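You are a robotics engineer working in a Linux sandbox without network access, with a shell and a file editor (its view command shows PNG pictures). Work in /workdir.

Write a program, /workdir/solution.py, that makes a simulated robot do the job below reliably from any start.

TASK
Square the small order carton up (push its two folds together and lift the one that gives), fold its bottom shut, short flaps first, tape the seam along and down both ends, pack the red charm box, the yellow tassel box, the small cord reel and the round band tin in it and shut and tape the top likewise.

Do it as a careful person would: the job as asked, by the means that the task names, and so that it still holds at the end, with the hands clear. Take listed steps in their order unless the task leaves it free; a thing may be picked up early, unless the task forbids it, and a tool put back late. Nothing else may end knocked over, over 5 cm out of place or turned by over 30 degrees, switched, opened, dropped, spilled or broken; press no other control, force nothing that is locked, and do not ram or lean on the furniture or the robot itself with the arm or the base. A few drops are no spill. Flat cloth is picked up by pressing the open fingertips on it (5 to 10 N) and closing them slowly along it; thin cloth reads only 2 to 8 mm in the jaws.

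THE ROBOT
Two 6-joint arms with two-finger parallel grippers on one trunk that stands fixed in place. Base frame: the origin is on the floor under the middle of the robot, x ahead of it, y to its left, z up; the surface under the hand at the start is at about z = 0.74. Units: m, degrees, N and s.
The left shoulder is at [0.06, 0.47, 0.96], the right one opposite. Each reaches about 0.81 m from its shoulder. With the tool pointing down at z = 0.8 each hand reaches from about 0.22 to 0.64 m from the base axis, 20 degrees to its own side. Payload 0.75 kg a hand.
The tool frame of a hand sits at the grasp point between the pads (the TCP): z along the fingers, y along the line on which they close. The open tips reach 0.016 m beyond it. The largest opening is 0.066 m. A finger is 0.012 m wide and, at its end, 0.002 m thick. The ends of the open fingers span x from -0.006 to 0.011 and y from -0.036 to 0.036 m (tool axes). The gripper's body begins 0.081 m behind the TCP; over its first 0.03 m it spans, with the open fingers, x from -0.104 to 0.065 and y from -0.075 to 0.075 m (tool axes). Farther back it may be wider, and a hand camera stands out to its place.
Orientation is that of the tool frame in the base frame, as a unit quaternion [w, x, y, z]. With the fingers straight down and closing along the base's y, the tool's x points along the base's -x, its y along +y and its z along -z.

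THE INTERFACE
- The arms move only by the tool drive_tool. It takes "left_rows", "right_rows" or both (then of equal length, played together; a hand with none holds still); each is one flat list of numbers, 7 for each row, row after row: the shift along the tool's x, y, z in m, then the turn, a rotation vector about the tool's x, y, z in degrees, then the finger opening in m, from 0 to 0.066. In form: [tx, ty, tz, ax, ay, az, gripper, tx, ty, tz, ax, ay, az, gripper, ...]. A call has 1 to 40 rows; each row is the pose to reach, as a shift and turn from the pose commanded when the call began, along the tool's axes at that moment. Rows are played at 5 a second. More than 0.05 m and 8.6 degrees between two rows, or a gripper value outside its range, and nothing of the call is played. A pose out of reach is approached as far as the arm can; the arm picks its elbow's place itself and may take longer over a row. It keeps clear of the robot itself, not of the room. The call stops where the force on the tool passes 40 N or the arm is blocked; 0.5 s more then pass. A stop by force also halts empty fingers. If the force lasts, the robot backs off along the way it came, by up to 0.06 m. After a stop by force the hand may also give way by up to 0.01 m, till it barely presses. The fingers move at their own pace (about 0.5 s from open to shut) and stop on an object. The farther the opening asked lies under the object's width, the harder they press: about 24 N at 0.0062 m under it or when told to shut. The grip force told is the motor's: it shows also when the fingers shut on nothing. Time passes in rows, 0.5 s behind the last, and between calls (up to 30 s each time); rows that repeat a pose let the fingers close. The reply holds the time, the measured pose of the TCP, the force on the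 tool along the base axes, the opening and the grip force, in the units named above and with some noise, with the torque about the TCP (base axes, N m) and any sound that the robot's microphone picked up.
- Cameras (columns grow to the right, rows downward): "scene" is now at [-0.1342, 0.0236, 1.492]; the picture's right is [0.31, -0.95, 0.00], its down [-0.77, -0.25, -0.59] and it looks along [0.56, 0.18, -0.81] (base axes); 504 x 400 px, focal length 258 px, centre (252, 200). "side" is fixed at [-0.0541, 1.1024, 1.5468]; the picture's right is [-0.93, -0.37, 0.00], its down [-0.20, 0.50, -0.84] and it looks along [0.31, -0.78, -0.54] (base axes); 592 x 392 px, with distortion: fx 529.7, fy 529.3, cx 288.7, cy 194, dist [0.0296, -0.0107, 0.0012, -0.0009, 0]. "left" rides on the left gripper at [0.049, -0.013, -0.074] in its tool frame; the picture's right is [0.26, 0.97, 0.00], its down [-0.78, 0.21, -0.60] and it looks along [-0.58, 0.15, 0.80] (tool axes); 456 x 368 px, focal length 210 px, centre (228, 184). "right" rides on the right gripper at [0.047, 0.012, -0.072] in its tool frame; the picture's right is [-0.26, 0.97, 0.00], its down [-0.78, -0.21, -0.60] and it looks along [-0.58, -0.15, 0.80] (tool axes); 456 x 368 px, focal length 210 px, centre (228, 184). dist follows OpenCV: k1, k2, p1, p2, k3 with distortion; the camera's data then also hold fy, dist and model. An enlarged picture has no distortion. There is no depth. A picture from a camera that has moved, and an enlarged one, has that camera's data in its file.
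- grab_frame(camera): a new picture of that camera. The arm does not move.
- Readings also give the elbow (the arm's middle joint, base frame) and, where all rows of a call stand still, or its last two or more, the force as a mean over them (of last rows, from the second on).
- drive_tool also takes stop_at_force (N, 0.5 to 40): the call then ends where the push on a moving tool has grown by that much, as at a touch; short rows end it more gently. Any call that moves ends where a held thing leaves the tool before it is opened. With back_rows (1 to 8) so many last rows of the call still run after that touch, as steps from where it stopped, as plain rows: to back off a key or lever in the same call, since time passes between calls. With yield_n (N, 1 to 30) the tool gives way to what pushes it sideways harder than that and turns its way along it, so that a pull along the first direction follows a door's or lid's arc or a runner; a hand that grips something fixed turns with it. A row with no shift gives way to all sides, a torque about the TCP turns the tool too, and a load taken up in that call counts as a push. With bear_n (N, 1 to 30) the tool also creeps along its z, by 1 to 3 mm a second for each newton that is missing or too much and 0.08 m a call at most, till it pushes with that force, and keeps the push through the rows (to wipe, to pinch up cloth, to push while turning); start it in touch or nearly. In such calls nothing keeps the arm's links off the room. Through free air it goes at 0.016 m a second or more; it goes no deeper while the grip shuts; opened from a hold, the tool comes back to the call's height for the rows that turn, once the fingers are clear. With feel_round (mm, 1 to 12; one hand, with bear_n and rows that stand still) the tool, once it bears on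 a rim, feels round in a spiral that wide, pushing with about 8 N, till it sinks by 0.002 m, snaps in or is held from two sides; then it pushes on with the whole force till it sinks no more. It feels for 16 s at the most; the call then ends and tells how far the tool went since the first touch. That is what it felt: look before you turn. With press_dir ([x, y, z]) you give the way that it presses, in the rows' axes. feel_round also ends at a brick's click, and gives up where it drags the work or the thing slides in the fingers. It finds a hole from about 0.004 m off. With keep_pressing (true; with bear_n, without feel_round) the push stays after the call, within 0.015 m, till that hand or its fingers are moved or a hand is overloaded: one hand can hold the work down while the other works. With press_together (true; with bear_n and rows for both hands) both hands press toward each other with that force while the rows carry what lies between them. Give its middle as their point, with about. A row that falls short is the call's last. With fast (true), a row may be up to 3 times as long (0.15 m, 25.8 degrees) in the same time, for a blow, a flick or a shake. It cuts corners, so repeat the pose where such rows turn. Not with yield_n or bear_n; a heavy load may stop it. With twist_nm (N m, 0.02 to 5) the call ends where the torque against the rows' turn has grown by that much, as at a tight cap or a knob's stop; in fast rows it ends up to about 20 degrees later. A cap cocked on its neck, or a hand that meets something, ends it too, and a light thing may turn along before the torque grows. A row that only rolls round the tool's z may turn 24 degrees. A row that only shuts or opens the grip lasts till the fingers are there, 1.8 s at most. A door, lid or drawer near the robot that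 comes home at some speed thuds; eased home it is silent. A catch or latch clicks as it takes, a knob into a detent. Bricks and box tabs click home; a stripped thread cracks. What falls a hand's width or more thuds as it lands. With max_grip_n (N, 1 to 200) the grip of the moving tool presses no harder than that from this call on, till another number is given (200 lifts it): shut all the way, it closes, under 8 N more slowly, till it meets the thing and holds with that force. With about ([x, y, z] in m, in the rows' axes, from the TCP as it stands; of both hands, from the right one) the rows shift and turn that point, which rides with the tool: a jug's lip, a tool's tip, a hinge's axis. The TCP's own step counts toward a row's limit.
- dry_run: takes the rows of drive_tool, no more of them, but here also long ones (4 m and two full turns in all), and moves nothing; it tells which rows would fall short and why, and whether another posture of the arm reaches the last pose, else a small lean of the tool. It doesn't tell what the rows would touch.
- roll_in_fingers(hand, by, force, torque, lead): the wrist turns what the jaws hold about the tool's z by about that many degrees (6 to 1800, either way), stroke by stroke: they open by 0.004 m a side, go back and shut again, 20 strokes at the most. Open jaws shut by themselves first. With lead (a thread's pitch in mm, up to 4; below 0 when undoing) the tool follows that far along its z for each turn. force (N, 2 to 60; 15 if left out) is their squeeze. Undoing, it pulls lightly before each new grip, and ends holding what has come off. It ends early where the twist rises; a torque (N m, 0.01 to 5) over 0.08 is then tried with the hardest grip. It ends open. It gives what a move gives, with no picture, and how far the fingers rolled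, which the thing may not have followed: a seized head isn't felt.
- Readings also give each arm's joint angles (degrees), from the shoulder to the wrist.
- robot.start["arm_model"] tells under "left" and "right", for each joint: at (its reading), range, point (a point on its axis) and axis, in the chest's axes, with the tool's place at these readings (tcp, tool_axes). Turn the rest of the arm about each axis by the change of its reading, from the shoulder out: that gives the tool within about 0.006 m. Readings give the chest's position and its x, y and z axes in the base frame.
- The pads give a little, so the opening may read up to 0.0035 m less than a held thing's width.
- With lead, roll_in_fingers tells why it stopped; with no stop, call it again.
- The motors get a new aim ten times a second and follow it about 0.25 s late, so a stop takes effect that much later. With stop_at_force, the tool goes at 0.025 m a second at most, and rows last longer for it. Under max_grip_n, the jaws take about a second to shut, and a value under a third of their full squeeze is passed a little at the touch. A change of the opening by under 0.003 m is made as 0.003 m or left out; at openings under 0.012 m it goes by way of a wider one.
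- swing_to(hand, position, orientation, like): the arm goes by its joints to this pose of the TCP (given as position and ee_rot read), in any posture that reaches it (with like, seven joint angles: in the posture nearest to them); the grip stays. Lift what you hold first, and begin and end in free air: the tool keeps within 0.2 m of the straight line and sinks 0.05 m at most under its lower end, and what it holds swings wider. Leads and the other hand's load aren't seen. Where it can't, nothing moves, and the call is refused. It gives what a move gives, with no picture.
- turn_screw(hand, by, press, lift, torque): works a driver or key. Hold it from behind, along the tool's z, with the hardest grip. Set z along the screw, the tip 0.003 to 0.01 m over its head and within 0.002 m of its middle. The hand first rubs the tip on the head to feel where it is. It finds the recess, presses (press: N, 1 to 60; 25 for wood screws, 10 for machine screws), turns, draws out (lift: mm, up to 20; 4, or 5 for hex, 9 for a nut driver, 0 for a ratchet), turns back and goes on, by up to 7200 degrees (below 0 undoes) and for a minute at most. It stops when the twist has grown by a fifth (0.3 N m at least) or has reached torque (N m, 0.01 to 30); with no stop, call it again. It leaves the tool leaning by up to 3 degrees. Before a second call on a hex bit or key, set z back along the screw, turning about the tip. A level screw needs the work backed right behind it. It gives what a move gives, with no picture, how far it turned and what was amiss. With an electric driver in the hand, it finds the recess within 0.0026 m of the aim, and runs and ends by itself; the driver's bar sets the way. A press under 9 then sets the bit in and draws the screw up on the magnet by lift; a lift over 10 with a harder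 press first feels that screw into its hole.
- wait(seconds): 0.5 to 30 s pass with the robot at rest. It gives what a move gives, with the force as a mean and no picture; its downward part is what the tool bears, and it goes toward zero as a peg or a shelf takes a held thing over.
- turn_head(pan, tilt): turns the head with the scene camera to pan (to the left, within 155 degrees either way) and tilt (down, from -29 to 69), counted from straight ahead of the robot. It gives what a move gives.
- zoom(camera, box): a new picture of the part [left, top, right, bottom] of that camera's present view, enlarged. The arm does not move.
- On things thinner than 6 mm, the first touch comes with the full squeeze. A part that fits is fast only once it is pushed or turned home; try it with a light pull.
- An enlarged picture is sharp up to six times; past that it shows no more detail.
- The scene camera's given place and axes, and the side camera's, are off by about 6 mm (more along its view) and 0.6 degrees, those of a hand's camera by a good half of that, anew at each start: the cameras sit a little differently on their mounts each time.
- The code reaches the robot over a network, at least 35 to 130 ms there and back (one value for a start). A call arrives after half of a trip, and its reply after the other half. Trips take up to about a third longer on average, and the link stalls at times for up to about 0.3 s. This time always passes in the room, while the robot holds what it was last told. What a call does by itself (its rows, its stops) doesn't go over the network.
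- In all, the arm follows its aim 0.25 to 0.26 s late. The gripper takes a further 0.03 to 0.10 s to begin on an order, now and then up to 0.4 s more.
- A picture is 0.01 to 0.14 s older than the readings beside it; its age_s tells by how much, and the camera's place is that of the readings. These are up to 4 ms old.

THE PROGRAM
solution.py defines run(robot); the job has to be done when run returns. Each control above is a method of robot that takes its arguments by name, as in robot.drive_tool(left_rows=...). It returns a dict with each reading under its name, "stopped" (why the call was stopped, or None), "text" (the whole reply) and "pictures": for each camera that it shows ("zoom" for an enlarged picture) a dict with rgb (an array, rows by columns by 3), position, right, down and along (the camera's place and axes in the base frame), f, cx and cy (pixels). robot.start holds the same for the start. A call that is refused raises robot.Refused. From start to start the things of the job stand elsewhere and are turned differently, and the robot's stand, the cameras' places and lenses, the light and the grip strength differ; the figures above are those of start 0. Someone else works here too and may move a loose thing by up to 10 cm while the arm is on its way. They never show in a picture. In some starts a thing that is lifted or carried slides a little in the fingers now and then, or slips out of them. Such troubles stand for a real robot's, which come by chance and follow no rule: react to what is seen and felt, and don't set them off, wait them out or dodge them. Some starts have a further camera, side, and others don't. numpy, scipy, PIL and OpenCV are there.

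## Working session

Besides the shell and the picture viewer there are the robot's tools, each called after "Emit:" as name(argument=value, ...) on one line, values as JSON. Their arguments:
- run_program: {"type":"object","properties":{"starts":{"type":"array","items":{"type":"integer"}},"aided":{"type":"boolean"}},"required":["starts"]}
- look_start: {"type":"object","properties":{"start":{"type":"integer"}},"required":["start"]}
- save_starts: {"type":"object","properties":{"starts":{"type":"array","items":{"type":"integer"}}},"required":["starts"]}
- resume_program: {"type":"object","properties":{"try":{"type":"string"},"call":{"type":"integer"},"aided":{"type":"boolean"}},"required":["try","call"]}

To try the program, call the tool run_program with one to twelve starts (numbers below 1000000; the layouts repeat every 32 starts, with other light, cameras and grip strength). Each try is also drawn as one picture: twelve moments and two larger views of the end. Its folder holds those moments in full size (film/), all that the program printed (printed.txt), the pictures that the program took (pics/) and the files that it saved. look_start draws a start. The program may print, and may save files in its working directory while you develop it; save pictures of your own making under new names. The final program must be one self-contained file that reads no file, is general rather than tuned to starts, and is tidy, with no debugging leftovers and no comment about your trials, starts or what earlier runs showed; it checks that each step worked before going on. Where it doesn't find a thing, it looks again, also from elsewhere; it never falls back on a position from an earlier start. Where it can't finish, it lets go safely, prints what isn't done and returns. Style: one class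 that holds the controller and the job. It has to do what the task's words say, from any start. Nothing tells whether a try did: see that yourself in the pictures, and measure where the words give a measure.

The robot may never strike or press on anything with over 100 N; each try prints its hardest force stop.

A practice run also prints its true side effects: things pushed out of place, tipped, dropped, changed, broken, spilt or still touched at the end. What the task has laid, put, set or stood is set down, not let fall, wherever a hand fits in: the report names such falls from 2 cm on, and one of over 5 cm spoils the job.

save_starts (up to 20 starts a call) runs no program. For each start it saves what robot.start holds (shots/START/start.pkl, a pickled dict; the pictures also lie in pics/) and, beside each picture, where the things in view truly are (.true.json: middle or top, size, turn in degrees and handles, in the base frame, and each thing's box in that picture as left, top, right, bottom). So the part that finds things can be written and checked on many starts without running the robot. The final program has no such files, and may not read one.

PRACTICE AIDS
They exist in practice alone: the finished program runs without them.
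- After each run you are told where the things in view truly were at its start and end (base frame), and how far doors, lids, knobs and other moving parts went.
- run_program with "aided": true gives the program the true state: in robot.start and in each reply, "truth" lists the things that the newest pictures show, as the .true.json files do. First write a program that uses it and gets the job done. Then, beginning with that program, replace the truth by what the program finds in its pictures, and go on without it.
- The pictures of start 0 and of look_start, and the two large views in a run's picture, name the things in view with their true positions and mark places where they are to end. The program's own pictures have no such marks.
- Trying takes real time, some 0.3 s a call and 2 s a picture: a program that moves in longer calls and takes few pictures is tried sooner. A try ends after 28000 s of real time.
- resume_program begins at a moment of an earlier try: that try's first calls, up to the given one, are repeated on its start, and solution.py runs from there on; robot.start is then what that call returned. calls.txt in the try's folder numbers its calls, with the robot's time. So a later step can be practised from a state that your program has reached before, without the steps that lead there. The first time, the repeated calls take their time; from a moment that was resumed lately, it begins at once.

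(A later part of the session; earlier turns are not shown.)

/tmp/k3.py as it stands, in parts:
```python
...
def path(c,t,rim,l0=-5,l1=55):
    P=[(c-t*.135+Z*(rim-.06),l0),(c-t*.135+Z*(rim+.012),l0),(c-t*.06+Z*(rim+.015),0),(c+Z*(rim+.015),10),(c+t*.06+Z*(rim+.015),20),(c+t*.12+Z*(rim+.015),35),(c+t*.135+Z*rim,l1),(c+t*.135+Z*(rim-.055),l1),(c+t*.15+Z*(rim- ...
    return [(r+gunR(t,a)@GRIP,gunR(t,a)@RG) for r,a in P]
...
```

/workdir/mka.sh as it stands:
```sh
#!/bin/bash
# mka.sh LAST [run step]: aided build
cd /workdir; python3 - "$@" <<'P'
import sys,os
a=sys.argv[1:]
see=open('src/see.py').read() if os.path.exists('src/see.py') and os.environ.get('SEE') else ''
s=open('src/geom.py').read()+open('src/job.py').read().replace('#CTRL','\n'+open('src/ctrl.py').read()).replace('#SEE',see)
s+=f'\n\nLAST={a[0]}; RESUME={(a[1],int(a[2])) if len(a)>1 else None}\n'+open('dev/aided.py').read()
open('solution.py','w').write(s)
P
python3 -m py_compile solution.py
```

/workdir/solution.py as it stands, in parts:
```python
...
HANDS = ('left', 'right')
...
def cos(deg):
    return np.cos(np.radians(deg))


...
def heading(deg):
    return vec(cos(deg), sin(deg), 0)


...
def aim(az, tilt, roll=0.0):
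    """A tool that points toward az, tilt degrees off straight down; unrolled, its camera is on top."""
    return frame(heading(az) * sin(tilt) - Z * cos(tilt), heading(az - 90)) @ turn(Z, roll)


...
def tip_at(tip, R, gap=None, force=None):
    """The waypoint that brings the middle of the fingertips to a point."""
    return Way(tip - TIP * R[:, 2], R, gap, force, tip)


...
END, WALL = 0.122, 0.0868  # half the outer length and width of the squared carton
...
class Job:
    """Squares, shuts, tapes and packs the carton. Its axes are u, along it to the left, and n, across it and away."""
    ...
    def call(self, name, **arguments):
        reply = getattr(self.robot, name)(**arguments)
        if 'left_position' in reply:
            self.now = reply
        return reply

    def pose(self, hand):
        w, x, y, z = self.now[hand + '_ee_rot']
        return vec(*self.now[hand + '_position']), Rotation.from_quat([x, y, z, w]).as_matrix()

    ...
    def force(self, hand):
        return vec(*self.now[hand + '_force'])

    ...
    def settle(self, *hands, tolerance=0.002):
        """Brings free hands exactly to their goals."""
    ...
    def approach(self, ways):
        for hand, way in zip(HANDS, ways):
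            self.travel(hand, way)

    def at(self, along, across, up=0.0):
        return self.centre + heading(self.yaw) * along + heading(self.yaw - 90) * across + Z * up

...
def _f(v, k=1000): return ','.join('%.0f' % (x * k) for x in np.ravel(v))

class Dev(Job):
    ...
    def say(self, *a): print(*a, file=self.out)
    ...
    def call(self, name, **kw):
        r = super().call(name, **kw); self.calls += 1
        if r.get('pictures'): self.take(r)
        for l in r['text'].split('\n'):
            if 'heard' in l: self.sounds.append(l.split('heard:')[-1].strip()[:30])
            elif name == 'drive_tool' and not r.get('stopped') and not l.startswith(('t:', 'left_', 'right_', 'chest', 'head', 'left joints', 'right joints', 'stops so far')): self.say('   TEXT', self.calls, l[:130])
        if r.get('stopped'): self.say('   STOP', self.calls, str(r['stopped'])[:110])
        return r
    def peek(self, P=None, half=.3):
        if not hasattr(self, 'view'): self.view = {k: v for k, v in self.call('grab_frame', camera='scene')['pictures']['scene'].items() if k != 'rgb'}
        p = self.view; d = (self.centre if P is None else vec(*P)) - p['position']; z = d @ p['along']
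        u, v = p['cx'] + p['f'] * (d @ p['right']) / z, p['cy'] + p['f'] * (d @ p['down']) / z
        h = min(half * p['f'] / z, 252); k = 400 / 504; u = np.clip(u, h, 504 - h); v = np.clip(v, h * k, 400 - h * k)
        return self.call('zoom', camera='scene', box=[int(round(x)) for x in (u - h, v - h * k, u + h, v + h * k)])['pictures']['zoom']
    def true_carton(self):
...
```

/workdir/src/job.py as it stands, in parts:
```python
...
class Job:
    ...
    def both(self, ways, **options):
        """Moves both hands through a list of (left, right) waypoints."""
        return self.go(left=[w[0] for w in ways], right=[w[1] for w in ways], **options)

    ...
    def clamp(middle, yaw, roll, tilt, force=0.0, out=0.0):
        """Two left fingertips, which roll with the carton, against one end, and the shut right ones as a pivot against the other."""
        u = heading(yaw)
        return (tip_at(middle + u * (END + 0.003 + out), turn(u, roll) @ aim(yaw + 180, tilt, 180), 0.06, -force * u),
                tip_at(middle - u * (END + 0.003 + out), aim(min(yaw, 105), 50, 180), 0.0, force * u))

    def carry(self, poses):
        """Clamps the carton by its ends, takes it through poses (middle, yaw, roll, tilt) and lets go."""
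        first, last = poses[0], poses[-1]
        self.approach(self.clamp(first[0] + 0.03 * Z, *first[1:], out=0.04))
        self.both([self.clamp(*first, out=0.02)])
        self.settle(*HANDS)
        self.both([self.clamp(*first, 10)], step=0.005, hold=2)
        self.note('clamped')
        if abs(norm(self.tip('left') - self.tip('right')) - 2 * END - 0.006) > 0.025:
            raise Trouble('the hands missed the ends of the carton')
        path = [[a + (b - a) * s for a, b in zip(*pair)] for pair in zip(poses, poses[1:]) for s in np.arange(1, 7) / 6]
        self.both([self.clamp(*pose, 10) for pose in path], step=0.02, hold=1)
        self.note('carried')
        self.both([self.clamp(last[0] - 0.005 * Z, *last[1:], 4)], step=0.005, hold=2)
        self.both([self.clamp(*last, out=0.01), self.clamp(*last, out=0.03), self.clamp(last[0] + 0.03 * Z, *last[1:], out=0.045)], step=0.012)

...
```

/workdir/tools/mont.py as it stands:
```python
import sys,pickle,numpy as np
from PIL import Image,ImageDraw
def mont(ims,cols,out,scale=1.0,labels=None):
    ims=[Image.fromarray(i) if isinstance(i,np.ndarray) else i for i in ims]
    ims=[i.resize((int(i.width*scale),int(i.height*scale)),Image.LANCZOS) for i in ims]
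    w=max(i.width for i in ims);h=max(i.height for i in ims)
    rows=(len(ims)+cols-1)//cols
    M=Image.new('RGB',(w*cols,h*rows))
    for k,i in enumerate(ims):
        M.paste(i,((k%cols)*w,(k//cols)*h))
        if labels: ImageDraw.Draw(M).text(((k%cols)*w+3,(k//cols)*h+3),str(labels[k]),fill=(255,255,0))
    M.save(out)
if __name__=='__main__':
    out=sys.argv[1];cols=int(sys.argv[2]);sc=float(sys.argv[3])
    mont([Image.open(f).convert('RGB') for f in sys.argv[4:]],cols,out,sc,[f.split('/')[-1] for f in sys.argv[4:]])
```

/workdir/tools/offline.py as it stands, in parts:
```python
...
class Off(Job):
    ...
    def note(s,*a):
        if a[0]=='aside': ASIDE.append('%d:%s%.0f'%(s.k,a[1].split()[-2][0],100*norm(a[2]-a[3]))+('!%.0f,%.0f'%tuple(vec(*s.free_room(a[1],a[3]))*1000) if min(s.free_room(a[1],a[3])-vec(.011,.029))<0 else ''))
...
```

Emit:
run_program(starts=[0,8,24], aided=true)

```text
start 0: the program ran to its end; ended at 82 s after 37 calls; force stops 0; side effects: none; picture: runs/046_start0/film.png
truly, at the start (base frame, m): small order carton middle [0.432, 0.135, 0.742], turned -90.0 degrees; red charm box middle [0.384, 0.394, 0.758], turned -149.0 degrees; small order carton inside top [0.387, 0.135, 0.828], turned -90.0 degrees; yellow tassel box middle [0.562, 0.394, 0.756], turned 148.0 degrees; small cord reel middle [0.285, -0.196, 0.759], turned 19.0 degrees; round band tin middle [0.524, -0.213, 0.755], turned 101.0 degrees; small order carton left bottom flap middle [0.342, 0.17, 0.749], turned to 0.0 degrees (shut 90.0, open 0.0); small order carton left wall middle [0.432, 0.17, 0.749], turned to 2.0 degrees (shut 90.0, open 0.0); small order carton front bottom flap middle [0.338, 0.135, 0.742], turned to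 0.0 degrees (shut 90.0, open 0.0); small order carton back bottom flap middle [0.338, -0.035, 0.752], turned to 0.0 degrees (shut 90.0, open 0.0); small order carton left top flap middle [0.522, 0.17, 0.749], turned to 0.0 degrees (shut 90.0, open 0.0); small order carton back wall middle [0.432, -0.035, 0.752], turned to 178.0 degrees (shut 90.0, open 0.0); small order carton front top flap middle [0.526, 0.135, 0.742], turned to 0.0 degrees (shut 90.0, open 0.0); small order carton back top flap middle [0.526, -0.035, 0.752], turned to 0.0 degrees (shut 90.0, open 0.0)
truly, at the end (base frame, m): small order carton middle [0.346, 0.025, 0.876], turned -51.0 degrees; red charm box middle [0.384, 0.394, 0.758], turned -149.0 degrees; small order carton inside top [0.413, 0.08, 0.921], turned -51.0 degrees; yellow tassel box middle [0.562, 0.394, 0.756], turned 148.0 degrees; small cord reel middle [0.285, -0.196, 0.759], turned 19.0 degrees; round band tin middle [0.524, -0.213, 0.755], turned 101.0 degrees; small order carton left bottom flap middle [0.356, 0.131, 0.966], turned to 1.4 degrees (shut 90.0, open 0.0); small order carton right wall middle [0.508, -0.057, 0.876], turned to 58.3 degrees (shut 90.0, open 0.0); small order carton right bottom flap middle [0.508, -0.056, 0.966], turned to 0.7 degrees (shut 90.0, open 0.0); small order carton left wall middle [0.356, 0.132, 0.876], turned to 58.3 degrees (shut 90.0, open 0.0); small order carton right top flap middle [0.508, -0.057, 0.787], turned to 0.1 degrees (shut 90.0, open 0.0); small order carton front bottom flap middle [0.347, 0.026, 0.97], turned to 0.9 degrees (shut 90.0, open 0.0); small order carton back wall middle [0.517, 0.05, 0.876], turned to 121.7 degrees (shut 90.0, open 0.0); small order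 carton back bottom flap middle [0.517, 0.05, 0.97], turned to -0.1 degrees (shut 90.0, open 0.0); small order carton left top flap middle [0.355, 0.133, 0.787], turned to -0.9 degrees (shut 90.0, open 0.0); red tape gun middle [0.461, -0.338, 0.769], turned 5.0 degrees
truly, parts that move: small order carton left bottom flap turns from 90 (shut) to 0 (open) degrees: 0 at the start, 0 to 1.4 on the way, 1.4 at the end; small order carton left wall turns from 90 (shut) to 0 (open) degrees: 2 at the start, 2 to 135 on the way, 58.3 at the end; small order carton front bottom flap turns from 90 (shut) to 0 (open) degrees: 0 at the start, 0 to 1.1 on the way, 0.9 at the end; small order carton back bottom flap turns from 90 (shut) to 0 (open) degrees: 0 at the start, -0.1 to 0 on the way, -0.1 at the end; small order carton left top flap turns from 90 (shut) to 0 (open) degrees: 0 at the start, -0.9 to 0 on the way, -0.9 at the end; small order carton back wall turns from 90 (shut) to 0 (open) degrees: 178 at the start, 45 to 178 on the way, 121.7 at the end; small order carton front top flap turns from 90 (shut) to 0 (open) degrees: 0 at the start, -0.6 to 1.3 on the way, -0.5 at the end; small order carton back top flap turns from 90 (shut) to 0 (open) degrees: 0 at the start, -0.4 to 0 on the way, -0.4 at the end

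start 8: the program ran to its end; ended at 19 s after 13 calls; force stops 1, the hardest at 42 N; side effects: order carton is still touched; order carton back is still touched; order carton left is still touched; picture: runs/046_start8/film.png
truly, at the start (base frame, m): small order carton middle [0.426, 0.079, 0.742], turned -89.0 degrees; red charm box middle [0.369, 0.319, 0.758], turned 68.0 degrees; small order carton inside top [0.382, 0.079, 0.828], turned -89.0 degrees; yellow tassel box middle [0.529, 0.276, 0.756], turned -175.0 degrees; small cord reel middle [0.635, -0.319, 0.759], turned -107.0 degrees; round band tin middle [0.403, -0.295, 0.755], turned -64.0 degrees; small order carton left bottom flap middle [0.336, 0.113, 0.749], turned to 0.0 degrees (shut 90.0, open 0.0); small order carton left wall middle [0.426, 0.115, 0.749], turned to 2.0 degrees (shut 90.0, open 0.0); small order carton front bottom flap middle [0.333, 0.078, 0.742], turned to 0.0 degrees (shut 90.0, open 0.0); small order carton left top flap middle [0.516, 0.116, 0.749], turned to 0.0 degrees (shut 90.0, open 0.0); small order carton back bottom flap middle [0.335, -0.092, 0.752], turned to 0.0 degrees (shut 90.0, open 0.0); small order carton right bottom flap middle [0.339, -0.127, 0.745], turned to -0.0 degrees (shut 90.0, open 0.0); small order carton front top flap middle [0.52, 0.08, 0.742], turned to 0.0 degrees (shut 90.0, open 0.0); small order carton back wall middle [0.428, -0.09, 0.752], turned to 178.0 degrees (shut 90.0, open 0.0); small order carton right wall middle [0.429, -0.126, 0.745], turned to 2.0 degrees (shut 90.0, open 0.0); small order carton back top flap middle [0.522, -0.089, 0.752], turned to 0.0 degrees (shut 90.0, open 0.0)
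truly, at the end (base frame, m): small order carton middle [0.417, 0.053, 0.746], turned -88.0 degrees; red charm box middle [0.369, 0.319, 0.758], turned 68.0 degrees; small order carton inside top [0.373, 0.048, 0.833], turned -88.0 degrees; yellow tassel box middle [0.529, 0.276, 0.756], turned -175.0 degrees; small cord reel middle [0.635, -0.319, 0.759], turned -107.0 degrees; round band tin middle [0.403, -0.295, 0.755], turned -64.0 degrees; small order carton right wall middle [0.424, -0.152, 0.742], turned to 2.0 degrees (shut 90.0, open 0.0); small order carton back wall middle [0.423, -0.117, 0.75], turned to 178.0 degrees (shut 90.0, open 0.0); small order carton left wall middle [0.416, 0.088, 0.754], turned to 2.0 degrees (shut 90.0, open 0.0); small order carton right top flap middle [0.514, -0.149, 0.742], turned to 0.0 degrees (shut 90.0, open 0.0); small order carton right bottom flap middle [0.335, -0.155, 0.742], turned to 0.1 degrees (shut 90.0, open 0.0); small order carton back top flap middle [0.517, -0.114, 0.75], turned to 0.0 degrees (shut 90.0, open 0.0); small order carton back bottom flap middle [0.329, -0.12, 0.75], turned to 0.0 degrees (shut 90.0, open 0.0); small order carton left bottom flap middle [0.326, 0.085, 0.754], turned to -0.0 degrees (shut 90.0, open 0.0); small order carton left top flap middle [0.506, 0.091, 0.754], turned to 0.0 degrees (shut 90.0, open 0.0); small order carton front bottom flap middle [0.323, 0.05, 0.746], turned to 0.0 degrees (shut 90.0, open 0.0)
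truly, parts that move: small order carton left bottom flap turns from 90 (shut) to 0 (open) degrees: 0 at the start, 0 to 0 on the way, -0 at the end; small order carton left wall turns from 90 (shut) to 0 (open) degrees: 2 at the start, 2 to 2 on the way, 2 at the end; small order carton front bottom flap turns from 90 (shut) to 0 (open) degrees: 0 at the start, 0 to 0 on the way, 0 at the end; small order carton left top flap turns from 90 (shut) to 0 (open) degrees: 0 at the start, 0 to 0 on the way, 0 at the end; small order carton back bottom flap turns from 90 (shut) to 0 (open) degrees: 0 at the start, 0 to 0 on the way, 0 at the end; small order carton right bottom flap turns from 90 (shut) to 0 (open) degrees: -0 at the start, -0 to 0.1 on the way, 0.1 at the end; small order carton front top flap turns from 90 (shut) to 0 (open) degrees: 0 at the start, 0 to 0 on the way, 0 at the end; small order carton back wall turns from 90 (shut) to 0 (open) degrees: 178 at the start, 178 to 178 on the way, 178 at the end

start 24: the program ran to its end; ended at 145 s after 80 calls; force stops 1, the hardest at 40 N; side effects: none; picture: runs/046_start24/film.png
truly, at the start (base frame, m): small order carton middle [0.482, -0.065, 0.742], turned -90.0 degrees; red charm box middle [0.353, 0.168, 0.758], turned 125.0 degrees; small order carton inside top [0.437, -0.065, 0.828], turned -90.0 degrees; yellow tassel box middle [0.481, 0.173, 0.756], turned 112.0 degrees; small cord reel middle [0.327, -0.412, 0.759], turned -28.0 degrees; round band tin middle [0.586, -0.407, 0.755], turned 59.0 degrees; small order carton left bottom flap middle [0.392, -0.03, 0.749], turned to 0.0 degrees (shut 90.0, open 0.0); small order carton front bottom flap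 middle [0.388, -0.065, 0.742], turned to 0.0 degrees (shut 90.0, open 0.0); small order carton left wall middle [0.482, -0.03, 0.749], turned to 2.0 degrees (shut 90.0, open 0.0); small order carton left top flap middle [0.572, -0.03, 0.749], turned to 0.0 degrees (shut 90.0, open 0.0); small order carton back bottom flap middle [0.388, -0.235, 0.752], turned to 0.0 degrees (shut 90.0, open 0.0); small order carton back wall middle [0.482, -0.235, 0.752], turned to 178.0 degrees (shut 90.0, open 0.0); small order carton front top flap middle [0.576, -0.065, 0.742], turned to 0.0 degrees (shut 90.0, open 0.0); small order carton back top flap middle [0.576, -0.235, 0.752], turned to 0.0 degrees (shut 90.0, open 0.0); red tape gun middle [0.511, -0.538, 0.769], turned 5.0 degrees
truly, at the end (base frame, m): small order carton middle [0.487, -0.038, 0.742], turned -86.0 degrees; red charm box middle [0.352, 0.251, 0.758], turned 124.0 degrees; small order carton inside top [0.442, -0.041, 0.828], turned -86.0 degrees; yellow tassel box middle [0.524, 0.192, 0.756], turned 112.0 degrees; small cord reel middle [0.327, -0.412, 0.759], turned -28.0 degrees; round band tin middle [0.586, -0.407, 0.755], turned 59.0 degrees; small order carton back top flap middle [0.587, -0.14, 0.875], turned to 1.2 degrees (shut 90.0, open 0.0); small order carton back wall middle [0.494, -0.146, 0.876], turned to 130.0 degrees (shut 90.0, open 0.0); small order carton right top flap middle [0.588, -0.207, 0.807], turned to 0.0 degrees (shut 90.0, open 0.0); small order carton left top flap middle [0.572, 0.035, 0.81], turned to 0.0 degrees (shut 90.0, open 0.0); small order carton left wall middle [0.482, 0.029, 0.81], turned to 50.0 degrees (shut 90.0, open 0.0); small order carton back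 bottom flap middle [0.4, -0.153, 0.875], turned to 1.6 degrees (shut 90.0, open 0.0); small order carton right bottom flap middle [0.408, -0.219, 0.807], turned to -0.0 degrees (shut 90.0, open 0.0); small order carton left bottom flap middle [0.392, 0.023, 0.81], turned to 0.0 degrees (shut 90.0, open 0.0); small order carton front top flap middle [0.58, -0.031, 0.742], turned to 0.1 degrees (shut 90.0, open 0.0); carton leaflet middle [0.866, -0.15, 0.873], turned -90.0 degrees
truly, parts that move: small order carton left bottom flap turns from 90 (shut) to 0 (open) degrees: 0 at the start, 0 to 0 on the way, 0 at the end; small order carton front bottom flap turns from 90 (shut) to 0 (open) degrees: 0 at the start, 0 to 0.7 on the way, 0.6 at the end; small order carton left wall turns from 90 (shut) to 0 (open) degrees: 2 at the start, 2 to 135 on the way, 50 at the end; small order carton left top flap turns from 90 (shut) to 0 (open) degrees: 0 at the start, 0 to 0 on the way, 0 at the end; small order carton back bottom flap turns from 90 (shut) to 0 (open) degrees: 0 at the start, 0 to 2 on the way, 1.6 at the end; small order carton back wall turns from 90 (shut) to 0 (open) degrees: 178 at the start, 45 to 178 on the way, 130 at the end; small order carton front top flap turns from 90 (shut) to 0 (open) degrees: 0 at the start, 0 to 0.2 on the way, 0.1 at the end; small order carton back top flap turns from 90 (shut) to 0 (open) degrees: 0 at the start, 0 to 1.2 on the way, 1.2 at the end
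```

```bash
cd /workdir && cat > tools/log.sh <<'E'
#!/bin/bash
# log.sh [regex] : logs of the last run
cd /workdir; N=$(ls runs | tail -1 | cut -d_ -f1); for d in runs/${N}_*; do echo "== $d"; sed -n "/${1:-.}/,\$p" $d/log.txt | cut -c1-190; done
E
chmod +x tools/log.sh; tools/log.sh '## 2'
```

```text
== runs/046_start0
## 2 square the carton @5
[8]   carton wall2
[12|20] folds 0.205 -0.206 [0.004,0.001]: L e(-0,-5,4) F(-2,21,-1) g50 R e(1,-1,1) F(-2,-24,1) g66 | wall2
[14|23] opened 22: L e(2,-0,2) F(-2,17,-2) g50 R e(3,-1,-1) F(1,-15,2) g66 | wall24
[16|25] opened 50: L e(-2,-1,-1) F(-2,7,0) g50 R e(-4,7,4) F(0,-5,2) g66 | wall55
[18|28] opened 85: L e(2,-2,3) F(1,3,4) g50 R e(-3,4,0) F(-1,-3,0) g66 | wall88
[22|38] leaning : L e(1,1,1) F(1,0,-2) g50 R e(15,-4,29) F(-10,-18,31) g65 | wall135
[25]   carton wall82 d(15,-1) yaw85 z742 t0
## 3 stand the carton up @25
[30|65] clamped : L e(-1,3,1) F(-4,12,5) g61 R e(2,-4,-4) F(-3,-15,-0) g0 | wall88 d(2,7) yaw87 z742 t1
[32|74] carried : L e(-8,-10,4) F(-1,2,2) g60 R e(-18,24,3) F(-0,0,2) g0 | wall58 d(-19,-85) yaw129 z876 t90
[35]   carton wall58 L1 R1 N1 F-0 d(48,36) yaw129 z876 t90
## 4 fold the short bottom flaps @35
FAILED Trouble('the right hand cannot reach its place') ['fold_short_flaps:533', 'approach:399', 'travel:313']
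[37|82] end : L e(-2,4,3) F(1,-1,-1) g66 R e(-1,0,-1) F(1,1,-2) g0 | wall58 L1 R1 N1 F-0 d(0,0) yaw129 z876 t90
== runs/046_start24
## 2 square the carton @37
[40]   carton wall2
[46|62] folds 0.21 -0.201 [0.005,0.0]: L e(2,-0,1) F(-3,25,2) g50 R e(-0,4,4) F(-1,-20,-2) g66 | wall2
[48|64] opened 22: L e(1,-1,-1) F(-1,15,-3) g50 R e(0,1,4) F(-1,-14,1) g66 | wall25
[50|67] opened 50: L e(-1,-4,-1) F(5,4,-0) g50 R e(-3,6,5) F(-2,-5,3) g66 | wall55
[52|70] opened 85: L e(-6,-8,2) F(0,1,0) g50 R e(-6,6,3) F(-3,-4,1) g66 | wall92
   STOP 55 stopped in row 20 (right hand): the force on the tool passed its limit at 40 N (the readings are from after th
[56|80] leaning : L e(-2,-2,2) F(-1,0,-0) g50 R e(0,0,0) F(-3,-2,2) g66 | wall135
[59]   carton wall93 d(17,11) yaw89 z742 t0
## 3 stand the carton up @59
[64|105] clamped : L e(2,2,-0) F(-5,13,3) g60 R e(2,-2,-1) F(-3,-13,1) g0 | wall89 d(2,6) yaw89 z742 t0
[66|113] carried : L e(-7,-12,4) F(-1,1,1) g60 R e(-21,25,5) F(2,0,2) g0 | wall47 d(-5,-7) yaw94 z742 t0
[69]   carton wall50 F2 R-0 F1 L0 d(-88,173) yaw94 z742 t0
## 4 fold the short bottom flaps @69
[73|126] shorts in : L e(-0,-1,-1) F(-5,2,-1) g66 R e(0,0,1) F(-4,-1,0) g66 | wall50 N2 L0 R-0 N1 d(0,0) yaw94 z742 t0
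[76|130] shorts bent : L e(-2,-1,-7) F(0,0,-2) g20 R e(-0,-0,-6) F(7,3,-0) g20 | wall45 N2 L0 R-0 N1 d(0,0) yaw94 z742 t0
[79]   carton wall50 N2 R-0 L0 N1 d(-0,1) yaw94 z742 t0
## 5 fold the near bottom flap @79
FAILED Trouble('the left hand cannot reach its place') ['fold_near_flap:562', 'approach:399', 'travel:313']
[80|145] end : L e(-0,-2,-7) F(5,-2,0) g66 R e(2,-2,-6) F(1,-1,-1) g66 | wall50 N2 R-0 L0 N1 d(0,0) yaw94 z742 t0
== runs/046_start8
## 2 square the carton @5
[8]   carton wall2
   STOP 10 stopped in row 7 (right hand): the force on the tool passed its limit at 42 N (the readings are from after the
[12|19] folds 0.184 -0.164 [0.003,0.005]: L e(-15,-27,0) F(-2,7,0) g50 R e(-18,40,3) F(-2,-5,4) g66 | wall2
FAILED Trouble('the fingertips missed the folds') ['square:437']
[13|19] end : L e(-15,-27,0) F(-2,7,0) g50 R e(-18,40,3) F(-2,-5,4) g66 | wall2
```

```bash
cd /workdir && ls runs/046_start0/film runs/046_start0/pics | tr '\n' ' ' | cut -c1-900; python3 tools/mont.py view/a.png 3 .8 runs/046_start0/pics/030_zoom.png runs/046_start0/pics/032_zoom.png runs/046_start0/film/$(ls runs/046_start0/film | sed -n 10p) runs/046_start24/pics/064_zoom.png runs/046_start24/pics/066_zoom.png runs/046_start0/film/$(ls runs/046_start0/film | sed -n 11p)
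```

```text
runs/046_start0/film: 00_0s.png 01_7s.png 02_7s.png 03_20s.png 04_25s.png 05_31s.png 06_39s.png 07_49s.png 08_54s.png 09_74s.png 10_81s.png 11_82s.png  runs/046_start0/pics: 000_left.json 000_left.png 000_right.json 000_right.png 000_scene.json 000_scene.png 000_side.json 000_side.png 005_scene.json 005_scene.png 006_zoom.json 006_zoom.png 010_zoom.json 010_zoom.png 015_zoom.json 015_zoom.png 017_zoom.json 017_zoom.png 020_zoom.json 020_zoom.png 022_zoom.json 022_zoom.png 028_zoom.json 028_zoom.png 033_zoom.json 033_zoom.png 039_zoom.json 039_zoom.png 042_zoom.json 042_zoom.png 045_zoom.json 045_zoom.png 048_zoom.json 048_zoom.png Traceback (most recent call last):
  File "/workdir/tools/mont.py", line 15, in <module>
    mont([Image.open(f).convert('RGB') for f in sys.argv[4:]],cols,out,sc,[f.split('/')[-1] for f in sys.argv[4:]])
          ~~~~~~~~~~^^^
    fp = builtins.open(filename, "rb")
FileNotFoundError: [Errno 2] No such file or directory: 'runs/046_start0/pics/030_zoom.png'
```

View /workdir/view/a.png

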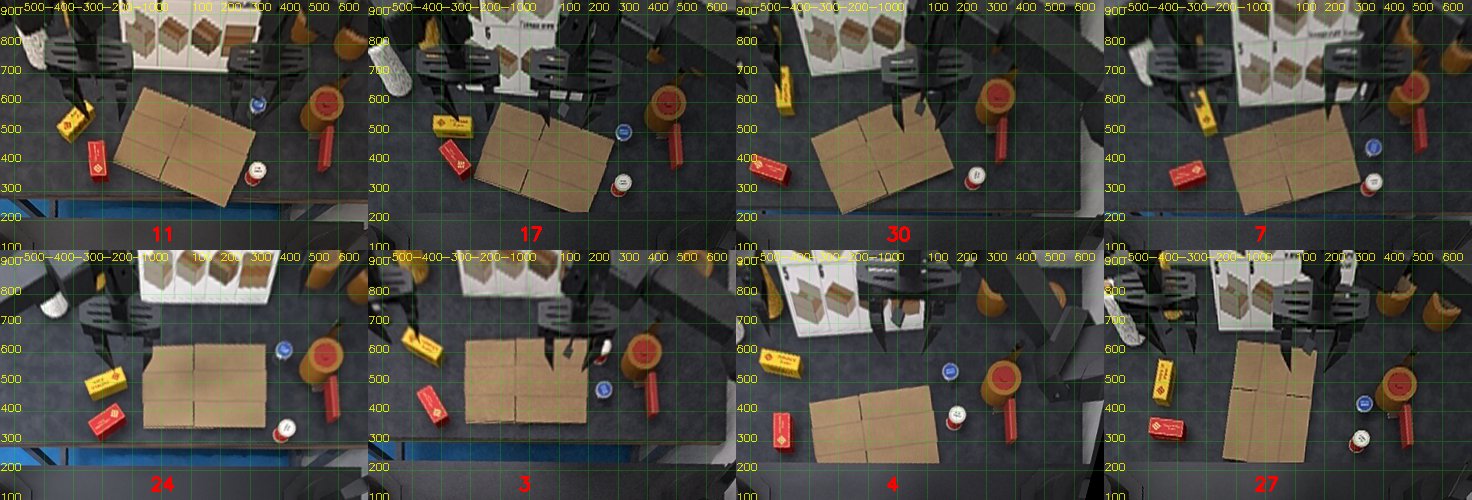

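```bash
cd /workdir && P=($(ls runs/046_start24/pics/*zoom.png)); python3 tools/mont.py view/a.png 4 .7 runs/046_start0/pics/033_zoom.png runs/046_start0/pics/039_zoom.png ${P[-7]} ${P[-6]} && sed -n 28,34p runs/046_start0/calls.txt | cut -c1-200
```

```text
28 63.6 s drive_tool
29 65.4 s drive_tool
30 65.5 s zoom
31 73.6 s drive_tool
32 73.7 s zoom
33 75.0 s drive_tool
34 77.0 s drive_tool
```

View /workdir/view/a.png

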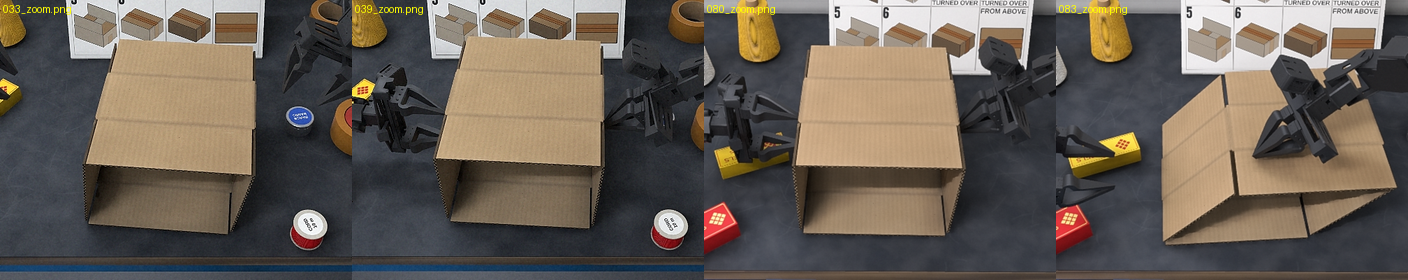

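```bash
cd /workdir && python3 - <<'E'
s=open('src/job.py').read()
a="        self.both([self.clamp(*pose, 10) for pose in path], step=0.02, hold=1)\n"
assert a in s
s=s.replace(a,"        for k in range(0, len(path), 2):\n            self.both([self.clamp(*pose, 10) for pose in path[k:k + 2]], step=0.02)\n            self.note('path', k)\n")
open('src/job.py','w').write(s)
E
./mka.sh 4 046_start24 3
```

```text
(no output)
```

Emit:
resume_program(try="046_start24", call=59, aided=true)

```text
start 24: the program ran to its end; ended at 121 s after 27 calls; force stops 1, the hardest at 40 N; side effects: none; picture: runs/047_start24/film.png
truly, at the start (base frame, m): small order carton middle [0.482, -0.065, 0.742], turned -90.0 degrees; red charm box middle [0.353, 0.168, 0.758], turned 125.0 degrees; small order carton inside top [0.437, -0.065, 0.828], turned -90.0 degrees; yellow tassel box middle [0.481, 0.173, 0.756], turned 112.0 degrees; small cord reel middle [0.327, -0.412, 0.759], turned -28.0 degrees; round band tin middle [0.586, -0.407, 0.755], turned 59.0 degrees; small order carton left bottom flap middle [0.392, -0.03, 0.749], turned to 0.0 degrees (shut 90.0, open 0.0); small order carton front bottom flap middle [0.388, -0.065, 0.742], turned to 0.0 degrees (shut 90.0, open 0.0); small order carton left wall middle [0.482, -0.03, 0.749], turned to 2.0 degrees (shut 90.0, open 0.0); small order carton left top flap middle [0.572, -0.03, 0.749], turned to 0.0 degrees (shut 90.0, open 0.0); small order carton back bottom flap middle [0.388, -0.235, 0.752], turned to 0.0 degrees (shut 90.0, open 0.0); small order carton back wall middle [0.482, -0.235, 0.752], turned to 178.0 degrees (shut 90.0, open 0.0); small order carton front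 top flap middle [0.576, -0.065, 0.742], turned to 0.0 degrees (shut 90.0, open 0.0); small order carton back top flap middle [0.576, -0.235, 0.752], turned to 0.0 degrees (shut 90.0, open 0.0); red tape gun middle [0.511, -0.538, 0.769], turned 5.0 degrees
truly, at the end (base frame, m): small order carton middle [0.488, -0.038, 0.742], turned -87.0 degrees; red charm box middle [0.352, 0.251, 0.758], turned 124.0 degrees; small order carton inside top [0.443, -0.041, 0.828], turned -87.0 degrees; yellow tassel box middle [0.524, 0.192, 0.756], turned 112.0 degrees; small cord reel middle [0.327, -0.412, 0.759], turned -28.0 degrees; round band tin middle [0.586, -0.407, 0.755], turned 59.0 degrees; small order carton back wall middle [0.494, -0.146, 0.876], turned to 129.8 degrees (shut 90.0, open 0.0); small order carton back bottom flap middle [0.4, -0.152, 0.875], turned to 1.6 degrees (shut 90.0, open 0.0); small order carton right bottom flap middle [0.408, -0.219, 0.808], turned to -0.0 degrees (shut 90.0, open 0.0); small order carton back top flap middle [0.588, -0.141, 0.876], turned to 0.0 degrees (shut 90.0, open 0.0); small order carton front bottom flap middle [0.394, -0.044, 0.742], turned to 0.6 degrees (shut 90.0, open 0.0); small order carton left bottom flap middle [0.394, 0.024, 0.81], turned to 0.0 degrees (shut 90.0, open 0.0); small order carton left wall middle [0.483, 0.029, 0.81], turned to 50.2 degrees (shut 90.0, open 0.0); small order carton left top flap middle [0.573, 0.035, 0.81], turned to 0.0 degrees (shut 90.0, open 0.0); small order carton front top flap middle [0.581, -0.032, 0.742], turned to 0.3 degrees (shut 90.0, open 0.0); white yarn cone middle [0.757, 0.35, 0.807], turned 90.0 degrees
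truly, parts that move: small order carton left bottom flap turns from 90 (shut) to 0 (open) degrees: 0 at the start, 0 to 0 on the way, 0 at the end; small order carton front bottom flap turns from 90 (shut) to 0 (open) degrees: 0 at the start, 0 to 0.7 on the way, 0.6 at the end; small order carton left wall turns from 90 (shut) to 0 (open) degrees: 2 at the start, 2 to 135 on the way, 50.2 at the end; small order carton left top flap turns from 90 (shut) to 0 (open) degrees: 0 at the start, 0 to 0 on the way, 0 at the end; small order carton back bottom flap turns from 90 (shut) to 0 (open) degrees: 0 at the start, 0 to 2 on the way, 1.6 at the end; small order carton back wall turns from 90 (shut) to 0 (open) degrees: 178 at the start, 45 to 178 on the way, 129.8 at the end; small order carton front top flap turns from 90 (shut) to 0 (open) degrees: 0 at the start, 0 to 0.3 on the way, 0.3 at the end; small order carton back top flap turns from 90 (shut) to 0 (open) degrees: 0 at the start, 0 to 0 on the way, 0 at the end
```

```bash
cd /workdir && tools/log.sh
```

```text
== runs/047_start24
## 3 stand the carton up @59
[64|105] clamped : L e(1,2,0) F(-4,12,5) g60 R e(4,-2,0) F(-2,-12,1) g0 | wall89 d(2,5) yaw89 z742 t0
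[66|107] path 0: L e(-0,1,-5) F(3,8,-0) g60 R e(1,-0,-3) F(0,-10,-1) g0 | wall98 d(3,5) yaw89 z761 t9
[68|108] path 2: L e(-22,-25,-6) F(3,-2,-2) g60 R e(-18,29,1) F(0,0,-1) g0 | wall82 d(-5,-5) yaw93 z742 t0
[70|109] path 4: L e(-20,-24,-6) F(0,-0,-2) g60 R e(-17,27,1) F(0,0,-2) g0 | wall82 d(-5,-5) yaw93 z742 t0
[72|111] path 6: L e(-18,-20,-3) F(3,-2,-1) g60 R e(-17,26,6) F(-0,-0,1) g0 | wall82 d(-5,-5) yaw93 z742 t0
[74|113] path 8: L e(-14,-15,-0) F(1,-1,-2) g60 R e(-18,25,5) F(-2,-2,1) g0 | wall82 d(-5,-5) yaw93 z742 t0
[76|115] path 10: L e(-10,-12,1) F(2,-2,-2) g60 R e(-20,25,5) F(-2,-1,-0) g0 | wall82 d(-5,-5) yaw93 z742 t0
[78|116] path 12: L e(-10,-11,1) F(1,-0,1) g60 R e(-21,25,4) F(1,0,1) g0 | wall82 d(-5,-5) yaw93 z742 t0
[80|117] path 14: L e(-9,-11,2) F(-2,0,1) g60 R e(-20,26,4) F(0,-0,1) g0 | wall65 d(-5,-5) yaw93 z742 t0
[82|118] path 16: L e(-6,-13,5) F(-2,1,1) g60 R e(-20,26,4) F(1,1,0) g0 | wall47 d(-5,-5) yaw93 z742 t0
[83|118] carried : L e(-6,-13,5) F(-2,1,1) g60 R e(-20,26,4) F(1,1,0) g0 | wall47 d(-5,-5) yaw93 z742 t0
[86]   carton wall50 F2 R-0 F1 L0 d(-90,175) yaw93 z742 t0
```

```bash
cd /workdir && P=($(ls runs/047_start24/pics/*zoom.png)); python3 tools/mont.py view/a.png 3 .9 ${P[0]} ${P[1]} ${P[2]}
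```

```text
(no output)
```

View /workdir/view/a.png

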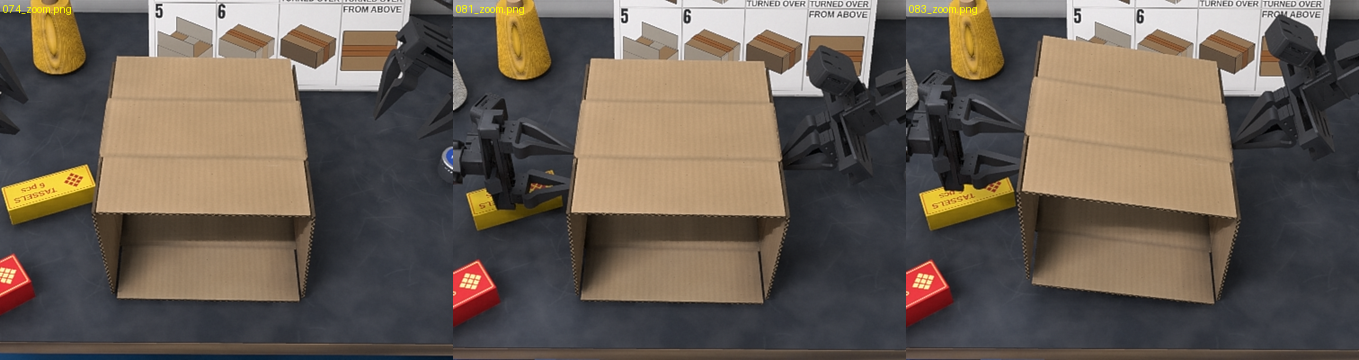

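```bash
cd /workdir && cat > dev/p1.py <<'E'

def probe(j):
    j.say('test')
    for (lt, lr), (az, rt, rr, rg) in (((90, 180), (0, 90, 180, 0)), ((60, 180), (0, 70, 180, 0)), ((28, 180), (0, 50, 180, 0)), ((55, 0), (0, 55, 0, 0)), ((90, 180), (0, 55, 90, 0)),
                                       ((90, 180), (0, 55, -90, .03)), ((90, 180), (-30, 55, 180, 0)), ((90, 180), (0, 55, 180, .02))):
        u = heading(j.yaw)
        def cl(dz=0, F=0, out=0):
            m = j.at(0, 0, .03 + dz)
            return (tip_at(m + u * (END + .003 + out), aim(j.yaw + 180, lt, lr), .05, -F * u), tip_at(m - u * (END + .003 + out), aim(j.yaw + az, rt, rr), rg, F * u))
        try: j.approach(cl(.03, out=.04))
        except Trouble as e: j.say(lt, lr, az, rt, rr, e); continue
        j.both([cl(out=.02)]); j.settle(*HANDS); j.both([cl(0, 10)], step=.005, hold=2); j.both([cl(.016, 10)], step=.005)
        s = ''
        for w in (0, 3):
            if w: j.call('wait', seconds=w)
            j.peek(); f = j.seen.get('small order carton'); l = j.seen.get('left wall'); b = j.seen.get('back wall')
            s += ' | left %.0f back %.0f wall %.0f' % (l['centre'][2] * 1000 - 828.5, b['centre'][2] * 1000 - 912, l['now']) if l and b else ' | ?'
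        j.say(lt, lr, '/', az, rt, rr, rg, s, _f(j.pose('left')[0][2] - j.goal['left'].p[2]), _f(j.pose('right')[0][2] - j.goal['right'].p[2]))
        j.both([cl(0, 4), cl(0, out=.01), cl(.01, out=.04)], step=.01); j.peek(); j.centre, j.yaw = j.true_carton()
Job.stand_up = probe
E
./mka.sh 4 046_start24 3; cat dev/p1.py >> solution.py
```

```text
(no output)
```

Emit:
resume_program(try="046_start24", call=59, aided=true)

```text
start 24: the program ran to its end; ended at 241 s after 96 calls; force stops 0; side effects: order carton right is still touched; picture: runs/048_start24/film.png
truly, at the start (base frame, m): small order carton middle [0.482, -0.065, 0.742], turned -90.0 degrees; red charm box middle [0.353, 0.168, 0.758], turned 125.0 degrees; small order carton inside top [0.437, -0.065, 0.828], turned -90.0 degrees; yellow tassel box middle [0.481, 0.173, 0.756], turned 112.0 degrees; small cord reel middle [0.327, -0.412, 0.759], turned -28.0 degrees; round band tin middle [0.586, -0.407, 0.755], turned 59.0 degrees; small order carton left bottom flap middle [0.392, -0.03, 0.749], turned to 0.0 degrees (shut 90.0, open 0.0); small order carton front bottom flap middle [0.388, -0.065, 0.742], turned to 0.0 degrees (shut 90.0, open 0.0); small order carton left wall middle [0.482, -0.03, 0.749], turned to 2.0 degrees (shut 90.0, open 0.0); small order carton left top flap middle [0.572, -0.03, 0.749], turned to 0.0 degrees (shut 90.0, open 0.0); small order carton back bottom flap middle [0.388, -0.235, 0.752], turned to 0.0 degrees (shut 90.0, open 0.0); small order carton back wall middle [0.482, -0.235, 0.752], turned to 178.0 degrees (shut 90.0, open 0.0); small order carton front top flap middle [0.576, -0.065, 0.742], turned to 0.0 degrees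 (shut 90.0, open 0.0); small order carton back top flap middle [0.576, -0.235, 0.752], turned to 0.0 degrees (shut 90.0, open 0.0); red tape gun middle [0.511, -0.538, 0.769], turned 5.0 degrees
truly, at the end (base frame, m): small order carton middle [0.465, -0.244, 0.742], turned -99.0 degrees; red charm box middle [0.352, 0.251, 0.758], turned 124.0 degrees; yellow tassel box middle [0.524, 0.192, 0.756], turned 112.0 degrees; small cord reel middle [0.327, -0.412, 0.759], turned -28.0 degrees; round band tin middle [0.586, -0.409, 0.755], turned 60.0 degrees; small order carton right wall middle [0.45, -0.339, 0.825], turned to 107.4 degrees (shut 90.0, open 0.0); small order carton right bottom flap middle [0.361, -0.326, 0.825], turned to 0.0 degrees (shut 90.0, open 0.0); small order carton left wall middle [0.488, -0.099, 0.824], turned to 107.4 degrees (shut 90.0, open 0.0); small order carton right top flap middle [0.539, -0.352, 0.825], turned to 1.1 degrees (shut 90.0, open 0.0); small order carton left bottom flap middle [0.399, -0.085, 0.824], turned to -0.0 degrees (shut 90.0, open 0.0); small order carton left top flap middle [0.576, -0.112, 0.824], turned to -0.0 degrees (shut 90.0, open 0.0); small order carton back wall middle [0.473, -0.194, 0.908], turned to 72.6 degrees (shut 90.0, open 0.0); small order carton back bottom flap middle [0.38, -0.18, 0.908], turned to 0.1 degrees (shut 90.0, open 0.0); small order carton back top flap middle [0.566, -0.208, 0.908], turned to 0.1 degrees (shut 90.0, open 0.0); small order carton front bottom flap middle [0.372, -0.23, 0.742], turned to 0.8 degrees (shut 90.0, open 0.0); red tape gun middle [0.511, -0.538, 0.769], turned 5.0 degrees
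truly, parts that move: small order carton left bottom flap turns from 90 (shut) to 0 (open) degrees: 0 at the start, 0 to 0 on the way, -0 at the end; small order carton front bottom flap turns from 90 (shut) to 0 (open) degrees: 0 at the start, 0 to 0.8 on the way, 0.8 at the end; small order carton left wall turns from 90 (shut) to 0 (open) degrees: 2 at the start, 2 to 132.8 on the way, 107.4 at the end; small order carton left top flap turns from 90 (shut) to 0 (open) degrees: 0 at the start, 0 to 0 on the way, -0 at the end; small order carton back bottom flap turns from 90 (shut) to 0 (open) degrees: 0 at the start, 0 to 0.1 on the way, 0.1 at the end; small order carton back wall turns from 90 (shut) to 0 (open) degrees: 178 at the start, 47.2 to 178 on the way, 72.6 at the end; small order carton front top flap turns from 90 (shut) to 0 (open) degrees: 0 at the start, 0 to 0.5 on the way, 0.5 at the end; small order carton back top flap turns from 90 (shut) to 0 (open) degrees: 0 at the start, 0 to 0.1 on the way, 0.1 at the end
```

```bash
cd /workdir && tools/log.sh
```

```text
== runs/048_start24
## 3 stand the carton up @59
test
90 180 / 0 90 180 0  | left 8 back 12 wall 90 | left 8 back 12 wall 90 -7 -8
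60 180 / 0 70 180 0  | left 0 back 3 wall 90 | left 0 back 3 wall 90 -6 -5
28 180 / 0 50 180 0  | left 0 back 3 wall 90 | left 0 back 3 wall 90 -3 -2
55 0 / 0 55 0 0  | left 0 back 3 wall 91 | left 0 back 3 wall 91 -5 1
90 180 / 0 55 90 0  | left 6 back 13 wall 88 | left 6 back 14 wall 88 -9 -1
90 180 / 0 55 -90 0.03  | left 12 back -14 wall 133 | left 14 back -13 wall 133 -9 1
90 180 / -30 55 180 0  | left 8 back -3 wall 118 | left 10 back -11 wall 128 -12 4
90 180 / 0 55 180 0.02  | left 6 back -6 wall 120 | left 8 back -10 wall 128 -12 6
```

```bash
cd /workdir && cat > dev/p1.py <<'E'

def probe(j):
    for name, F, seq in (('right down', 10, [(90, t, 180, 0) for t in (90, 82, 74, 66, 55)]), ('left', 10, [(t, 60, 90, 0) for t in (90, 82, 74, 66, 55, 40)]),
                         ('right az', 10, [(90, 60, 90, a) for a in (0, -10, -20, -30)]), ('left F20', 20, [(t, 60, 90, 0) for t in (90, 74, 55)])):
        u = heading(j.yaw); j.say(name)
        def cl(p, dz=0, F=0, out=0):
            m = j.at(0, 0, .03 + dz); lt, rt, rr, az = p
            return (tip_at(m + u * (END + .003 + out + .006 * cos(lt)), aim(j.yaw + 180, lt, 180), .05, -F * u), tip_at(m - u * (END + .003 + out), aim(j.yaw + az, rt, rr), 0, F * u))
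        j.approach(cl(seq[0], .03, out=.04)); j.both([cl(seq[0], out=.02)]); j.settle(*HANDS); j.both([cl(seq[0], 0, F)], step=.005, hold=2)
        for p in seq:
            j.both([cl(p, .025, F)], step=.008); s = ''
            for w in (0, 2):
                if w: j.call('wait', seconds=w)
                j.peek(); l = j.seen.get('left wall'); b = j.seen.get('back wall')
                if l and b: hl = l['centre'][2] * 1000 - 828.5; hr = 2 * (b['centre'][2] * 1000 - 915) - hl; s += ' | left %.0f right %.0f wall %.0f' % (hl, hr, l['now'])
            j.say(p, s, 'ez', _f(j.pose('left')[0][2] - j.goal['left'].p[2]), _f(j.pose('right')[0][2] - j.goal['right'].p[2]), 'F', _f(j.force('left'), 1), _f(j.force('right'), 1))
            if min(hl, hr) < 2: break
        j.both([cl(p, .015, 2), cl(p, .005, out=.01), cl(p, .01, out=.04)], step=.01); j.peek(); j.centre, j.yaw = j.true_carton()
Job.stand_up = probe
E
./mka.sh 4 046_start24 3; cat dev/p1.py >> solution.py
```

```text
(no output)
```

Emit:
resume_program(try="046_start24", call=59, aided=true)

```text
start 24: the program ran to its end; ended at 164 s after 54 calls; force stops 0; side effects: order carton right is still touched; picture: runs/049_start24/film.png
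truly, at the start (base frame, m): small order carton middle [0.482, -0.065, 0.742], turned -90.0 degrees; red charm box middle [0.353, 0.168, 0.758], turned 125.0 degrees; small order carton inside top [0.437, -0.065, 0.828], turned -90.0 degrees; yellow tassel box middle [0.481, 0.173, 0.756], turned 112.0 degrees; small cord reel middle [0.327, -0.412, 0.759], turned -28.0 degrees; round band tin middle [0.586, -0.407, 0.755], turned 59.0 degrees; small order carton left bottom flap middle [0.392, -0.03, 0.749], turned to 0.0 degrees (shut 90.0, open 0.0); small order carton front bottom flap middle [0.388, -0.065, 0.742], turned to 0.0 degrees (shut 90.0, open 0.0); small order carton left wall middle [0.482, -0.03, 0.749], turned to 2.0 degrees (shut 90.0, open 0.0); small order carton left top flap middle [0.572, -0.03, 0.749], turned to 0.0 degrees (shut 90.0, open 0.0); small order carton back bottom flap middle [0.388, -0.235, 0.752], turned to 0.0 degrees (shut 90.0, open 0.0); small order carton back wall middle [0.482, -0.235, 0.752], turned to 178.0 degrees (shut 90.0, open 0.0); small order carton front top flap middle [0.576, -0.065, 0.742], turned to 0.0 degrees (shut 90.0, open 0.0); small order carton back top flap middle [0.576, -0.235, 0.752], turned to 0.0 degrees (shut 90.0, open 0.0); red tape gun middle [0.511, -0.538, 0.769], turned 5.0 degrees
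truly, at the end (base frame, m): small order carton middle [0.468, -0.306, 0.742], turned -93.0 degrees; red charm box middle [0.352, 0.251, 0.758], turned 124.0 degrees; small order carton inside top [0.423, -0.304, 0.828], turned -93.0 degrees; yellow tassel box middle [0.524, 0.192, 0.756], turned 112.0 degrees; small cord reel middle [0.319, -0.447, 0.759], turned -27.0 degrees; round band tin middle [0.582, -0.458, 0.755], turned 62.0 degrees; small order carton right wall middle [0.464, -0.397, 0.824], turned to 111.0 degrees (shut 90.0, open 0.0); small order carton right bottom flap middle [0.374, -0.392, 0.823], turned to 1.5 degrees (shut 90.0, open 0.0); small order carton right top flap middle [0.554, -0.4, 0.823], turned to 1.6 degrees (shut 90.0, open 0.0); small order carton left wall middle [0.475, -0.154, 0.822], turned to 111.0 degrees (shut 90.0, open 0.0); small order carton left top flap middle [0.564, -0.158, 0.822], turned to -0.0 degrees (shut 90.0, open 0.0); small order carton left bottom flap middle [0.385, -0.15, 0.822], turned to -0.0 degrees (shut 90.0, open 0.0); small order carton back wall middle [0.47, -0.245, 0.904], turned to 69.0 degrees (shut 90.0, open 0.0); small order carton back bottom flap middle [0.377, -0.241, 0.904], turned to 0.1 degrees (shut 90.0, open 0.0); small order carton front bottom flap middle [0.374, -0.302, 0.742], turned to 0.3 degrees (shut 90.0, open 0.0); small order carton back top flap middle [0.564, -0.249, 0.904], turned to 0.1 degrees (shut 90.0, open 0.0)
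truly, parts that move: small order carton left bottom flap turns from 90 (shut) to 0 (open) degrees: 0 at the start, 0 to 0 on the way, -0 at the end; small order carton front bottom flap turns from 90 (shut) to 0 (open) degrees: 0 at the start, 0 to 0.7 on the way, 0.3 at the end; small order carton left wall turns from 90 (shut) to 0 (open) degrees: 2 at the start, 2 to 135 on the way, 111 at the end; small order carton left top flap turns from 90 (shut) to 0 (open) degrees: 0 at the start, 0 to 0 on the way, -0 at the end; small order carton back bottom flap turns from 90 (shut) to 0 (open) degrees: 0 at the start, 0 to 0.1 on the way, 0.1 at the end; small order carton back wall turns from 90 (shut) to 0 (open) degrees: 178 at the start, 45 to 178 on the way, 69 at the end; small order carton front top flap turns from 90 (shut) to 0 (open) degrees: 0 at the start, 0 to 0.6 on the way, 0.6 at the end; small order carton back top flap turns from 90 (shut) to 0 (open) degrees: 0 at the start, 0 to 0.1 on the way, 0.1 at the end
```

```bash
cd /workdir && tools/log.sh
```

```text
== runs/049_start24
## 3 stand the carton up @59
right down
(90, 90, 180, 0)  | left 16 right 20 wall 90 | left 18 right 18 wall 90 ez -9 -8 F 4,8,-3 2,-8,-4
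(90, 82, 180, 0)  | left 18 right 18 wall 90 | left 18 right 18 wall 90 ez -8 -8 F 4,8,-2 -0,-9,-3
(90, 74, 180, 0)  | left 18 right 22 wall 90 | left 18 right 22 wall 90 ez -7 -5 F 3,8,-3 1,-8,-2
(90, 66, 180, 0)  | left 20 right -18 wall 120 | left 22 right -22 wall 123 ez -7 2 F 2,5,-2 -0,-6,-2
left
(90, 60, 90, 0)  | left 18 right -18 wall 118 | left 20 right -36 wall 130 ez -8 5 F 4,3,-4 0,-4,-1
right az
(90, 60, 90, 0)  | left 16 right -30 wall 126 | left 16 right -36 wall 129 ez -12 4 F 4,1,-3 -1,-4,-2
left F20
(90, 60, 90, 0)  | left 24 right -42 wall 135 | left 24 right -42 wall 135 ez -16 8 F 5,6,-4 -0,-9,0
```

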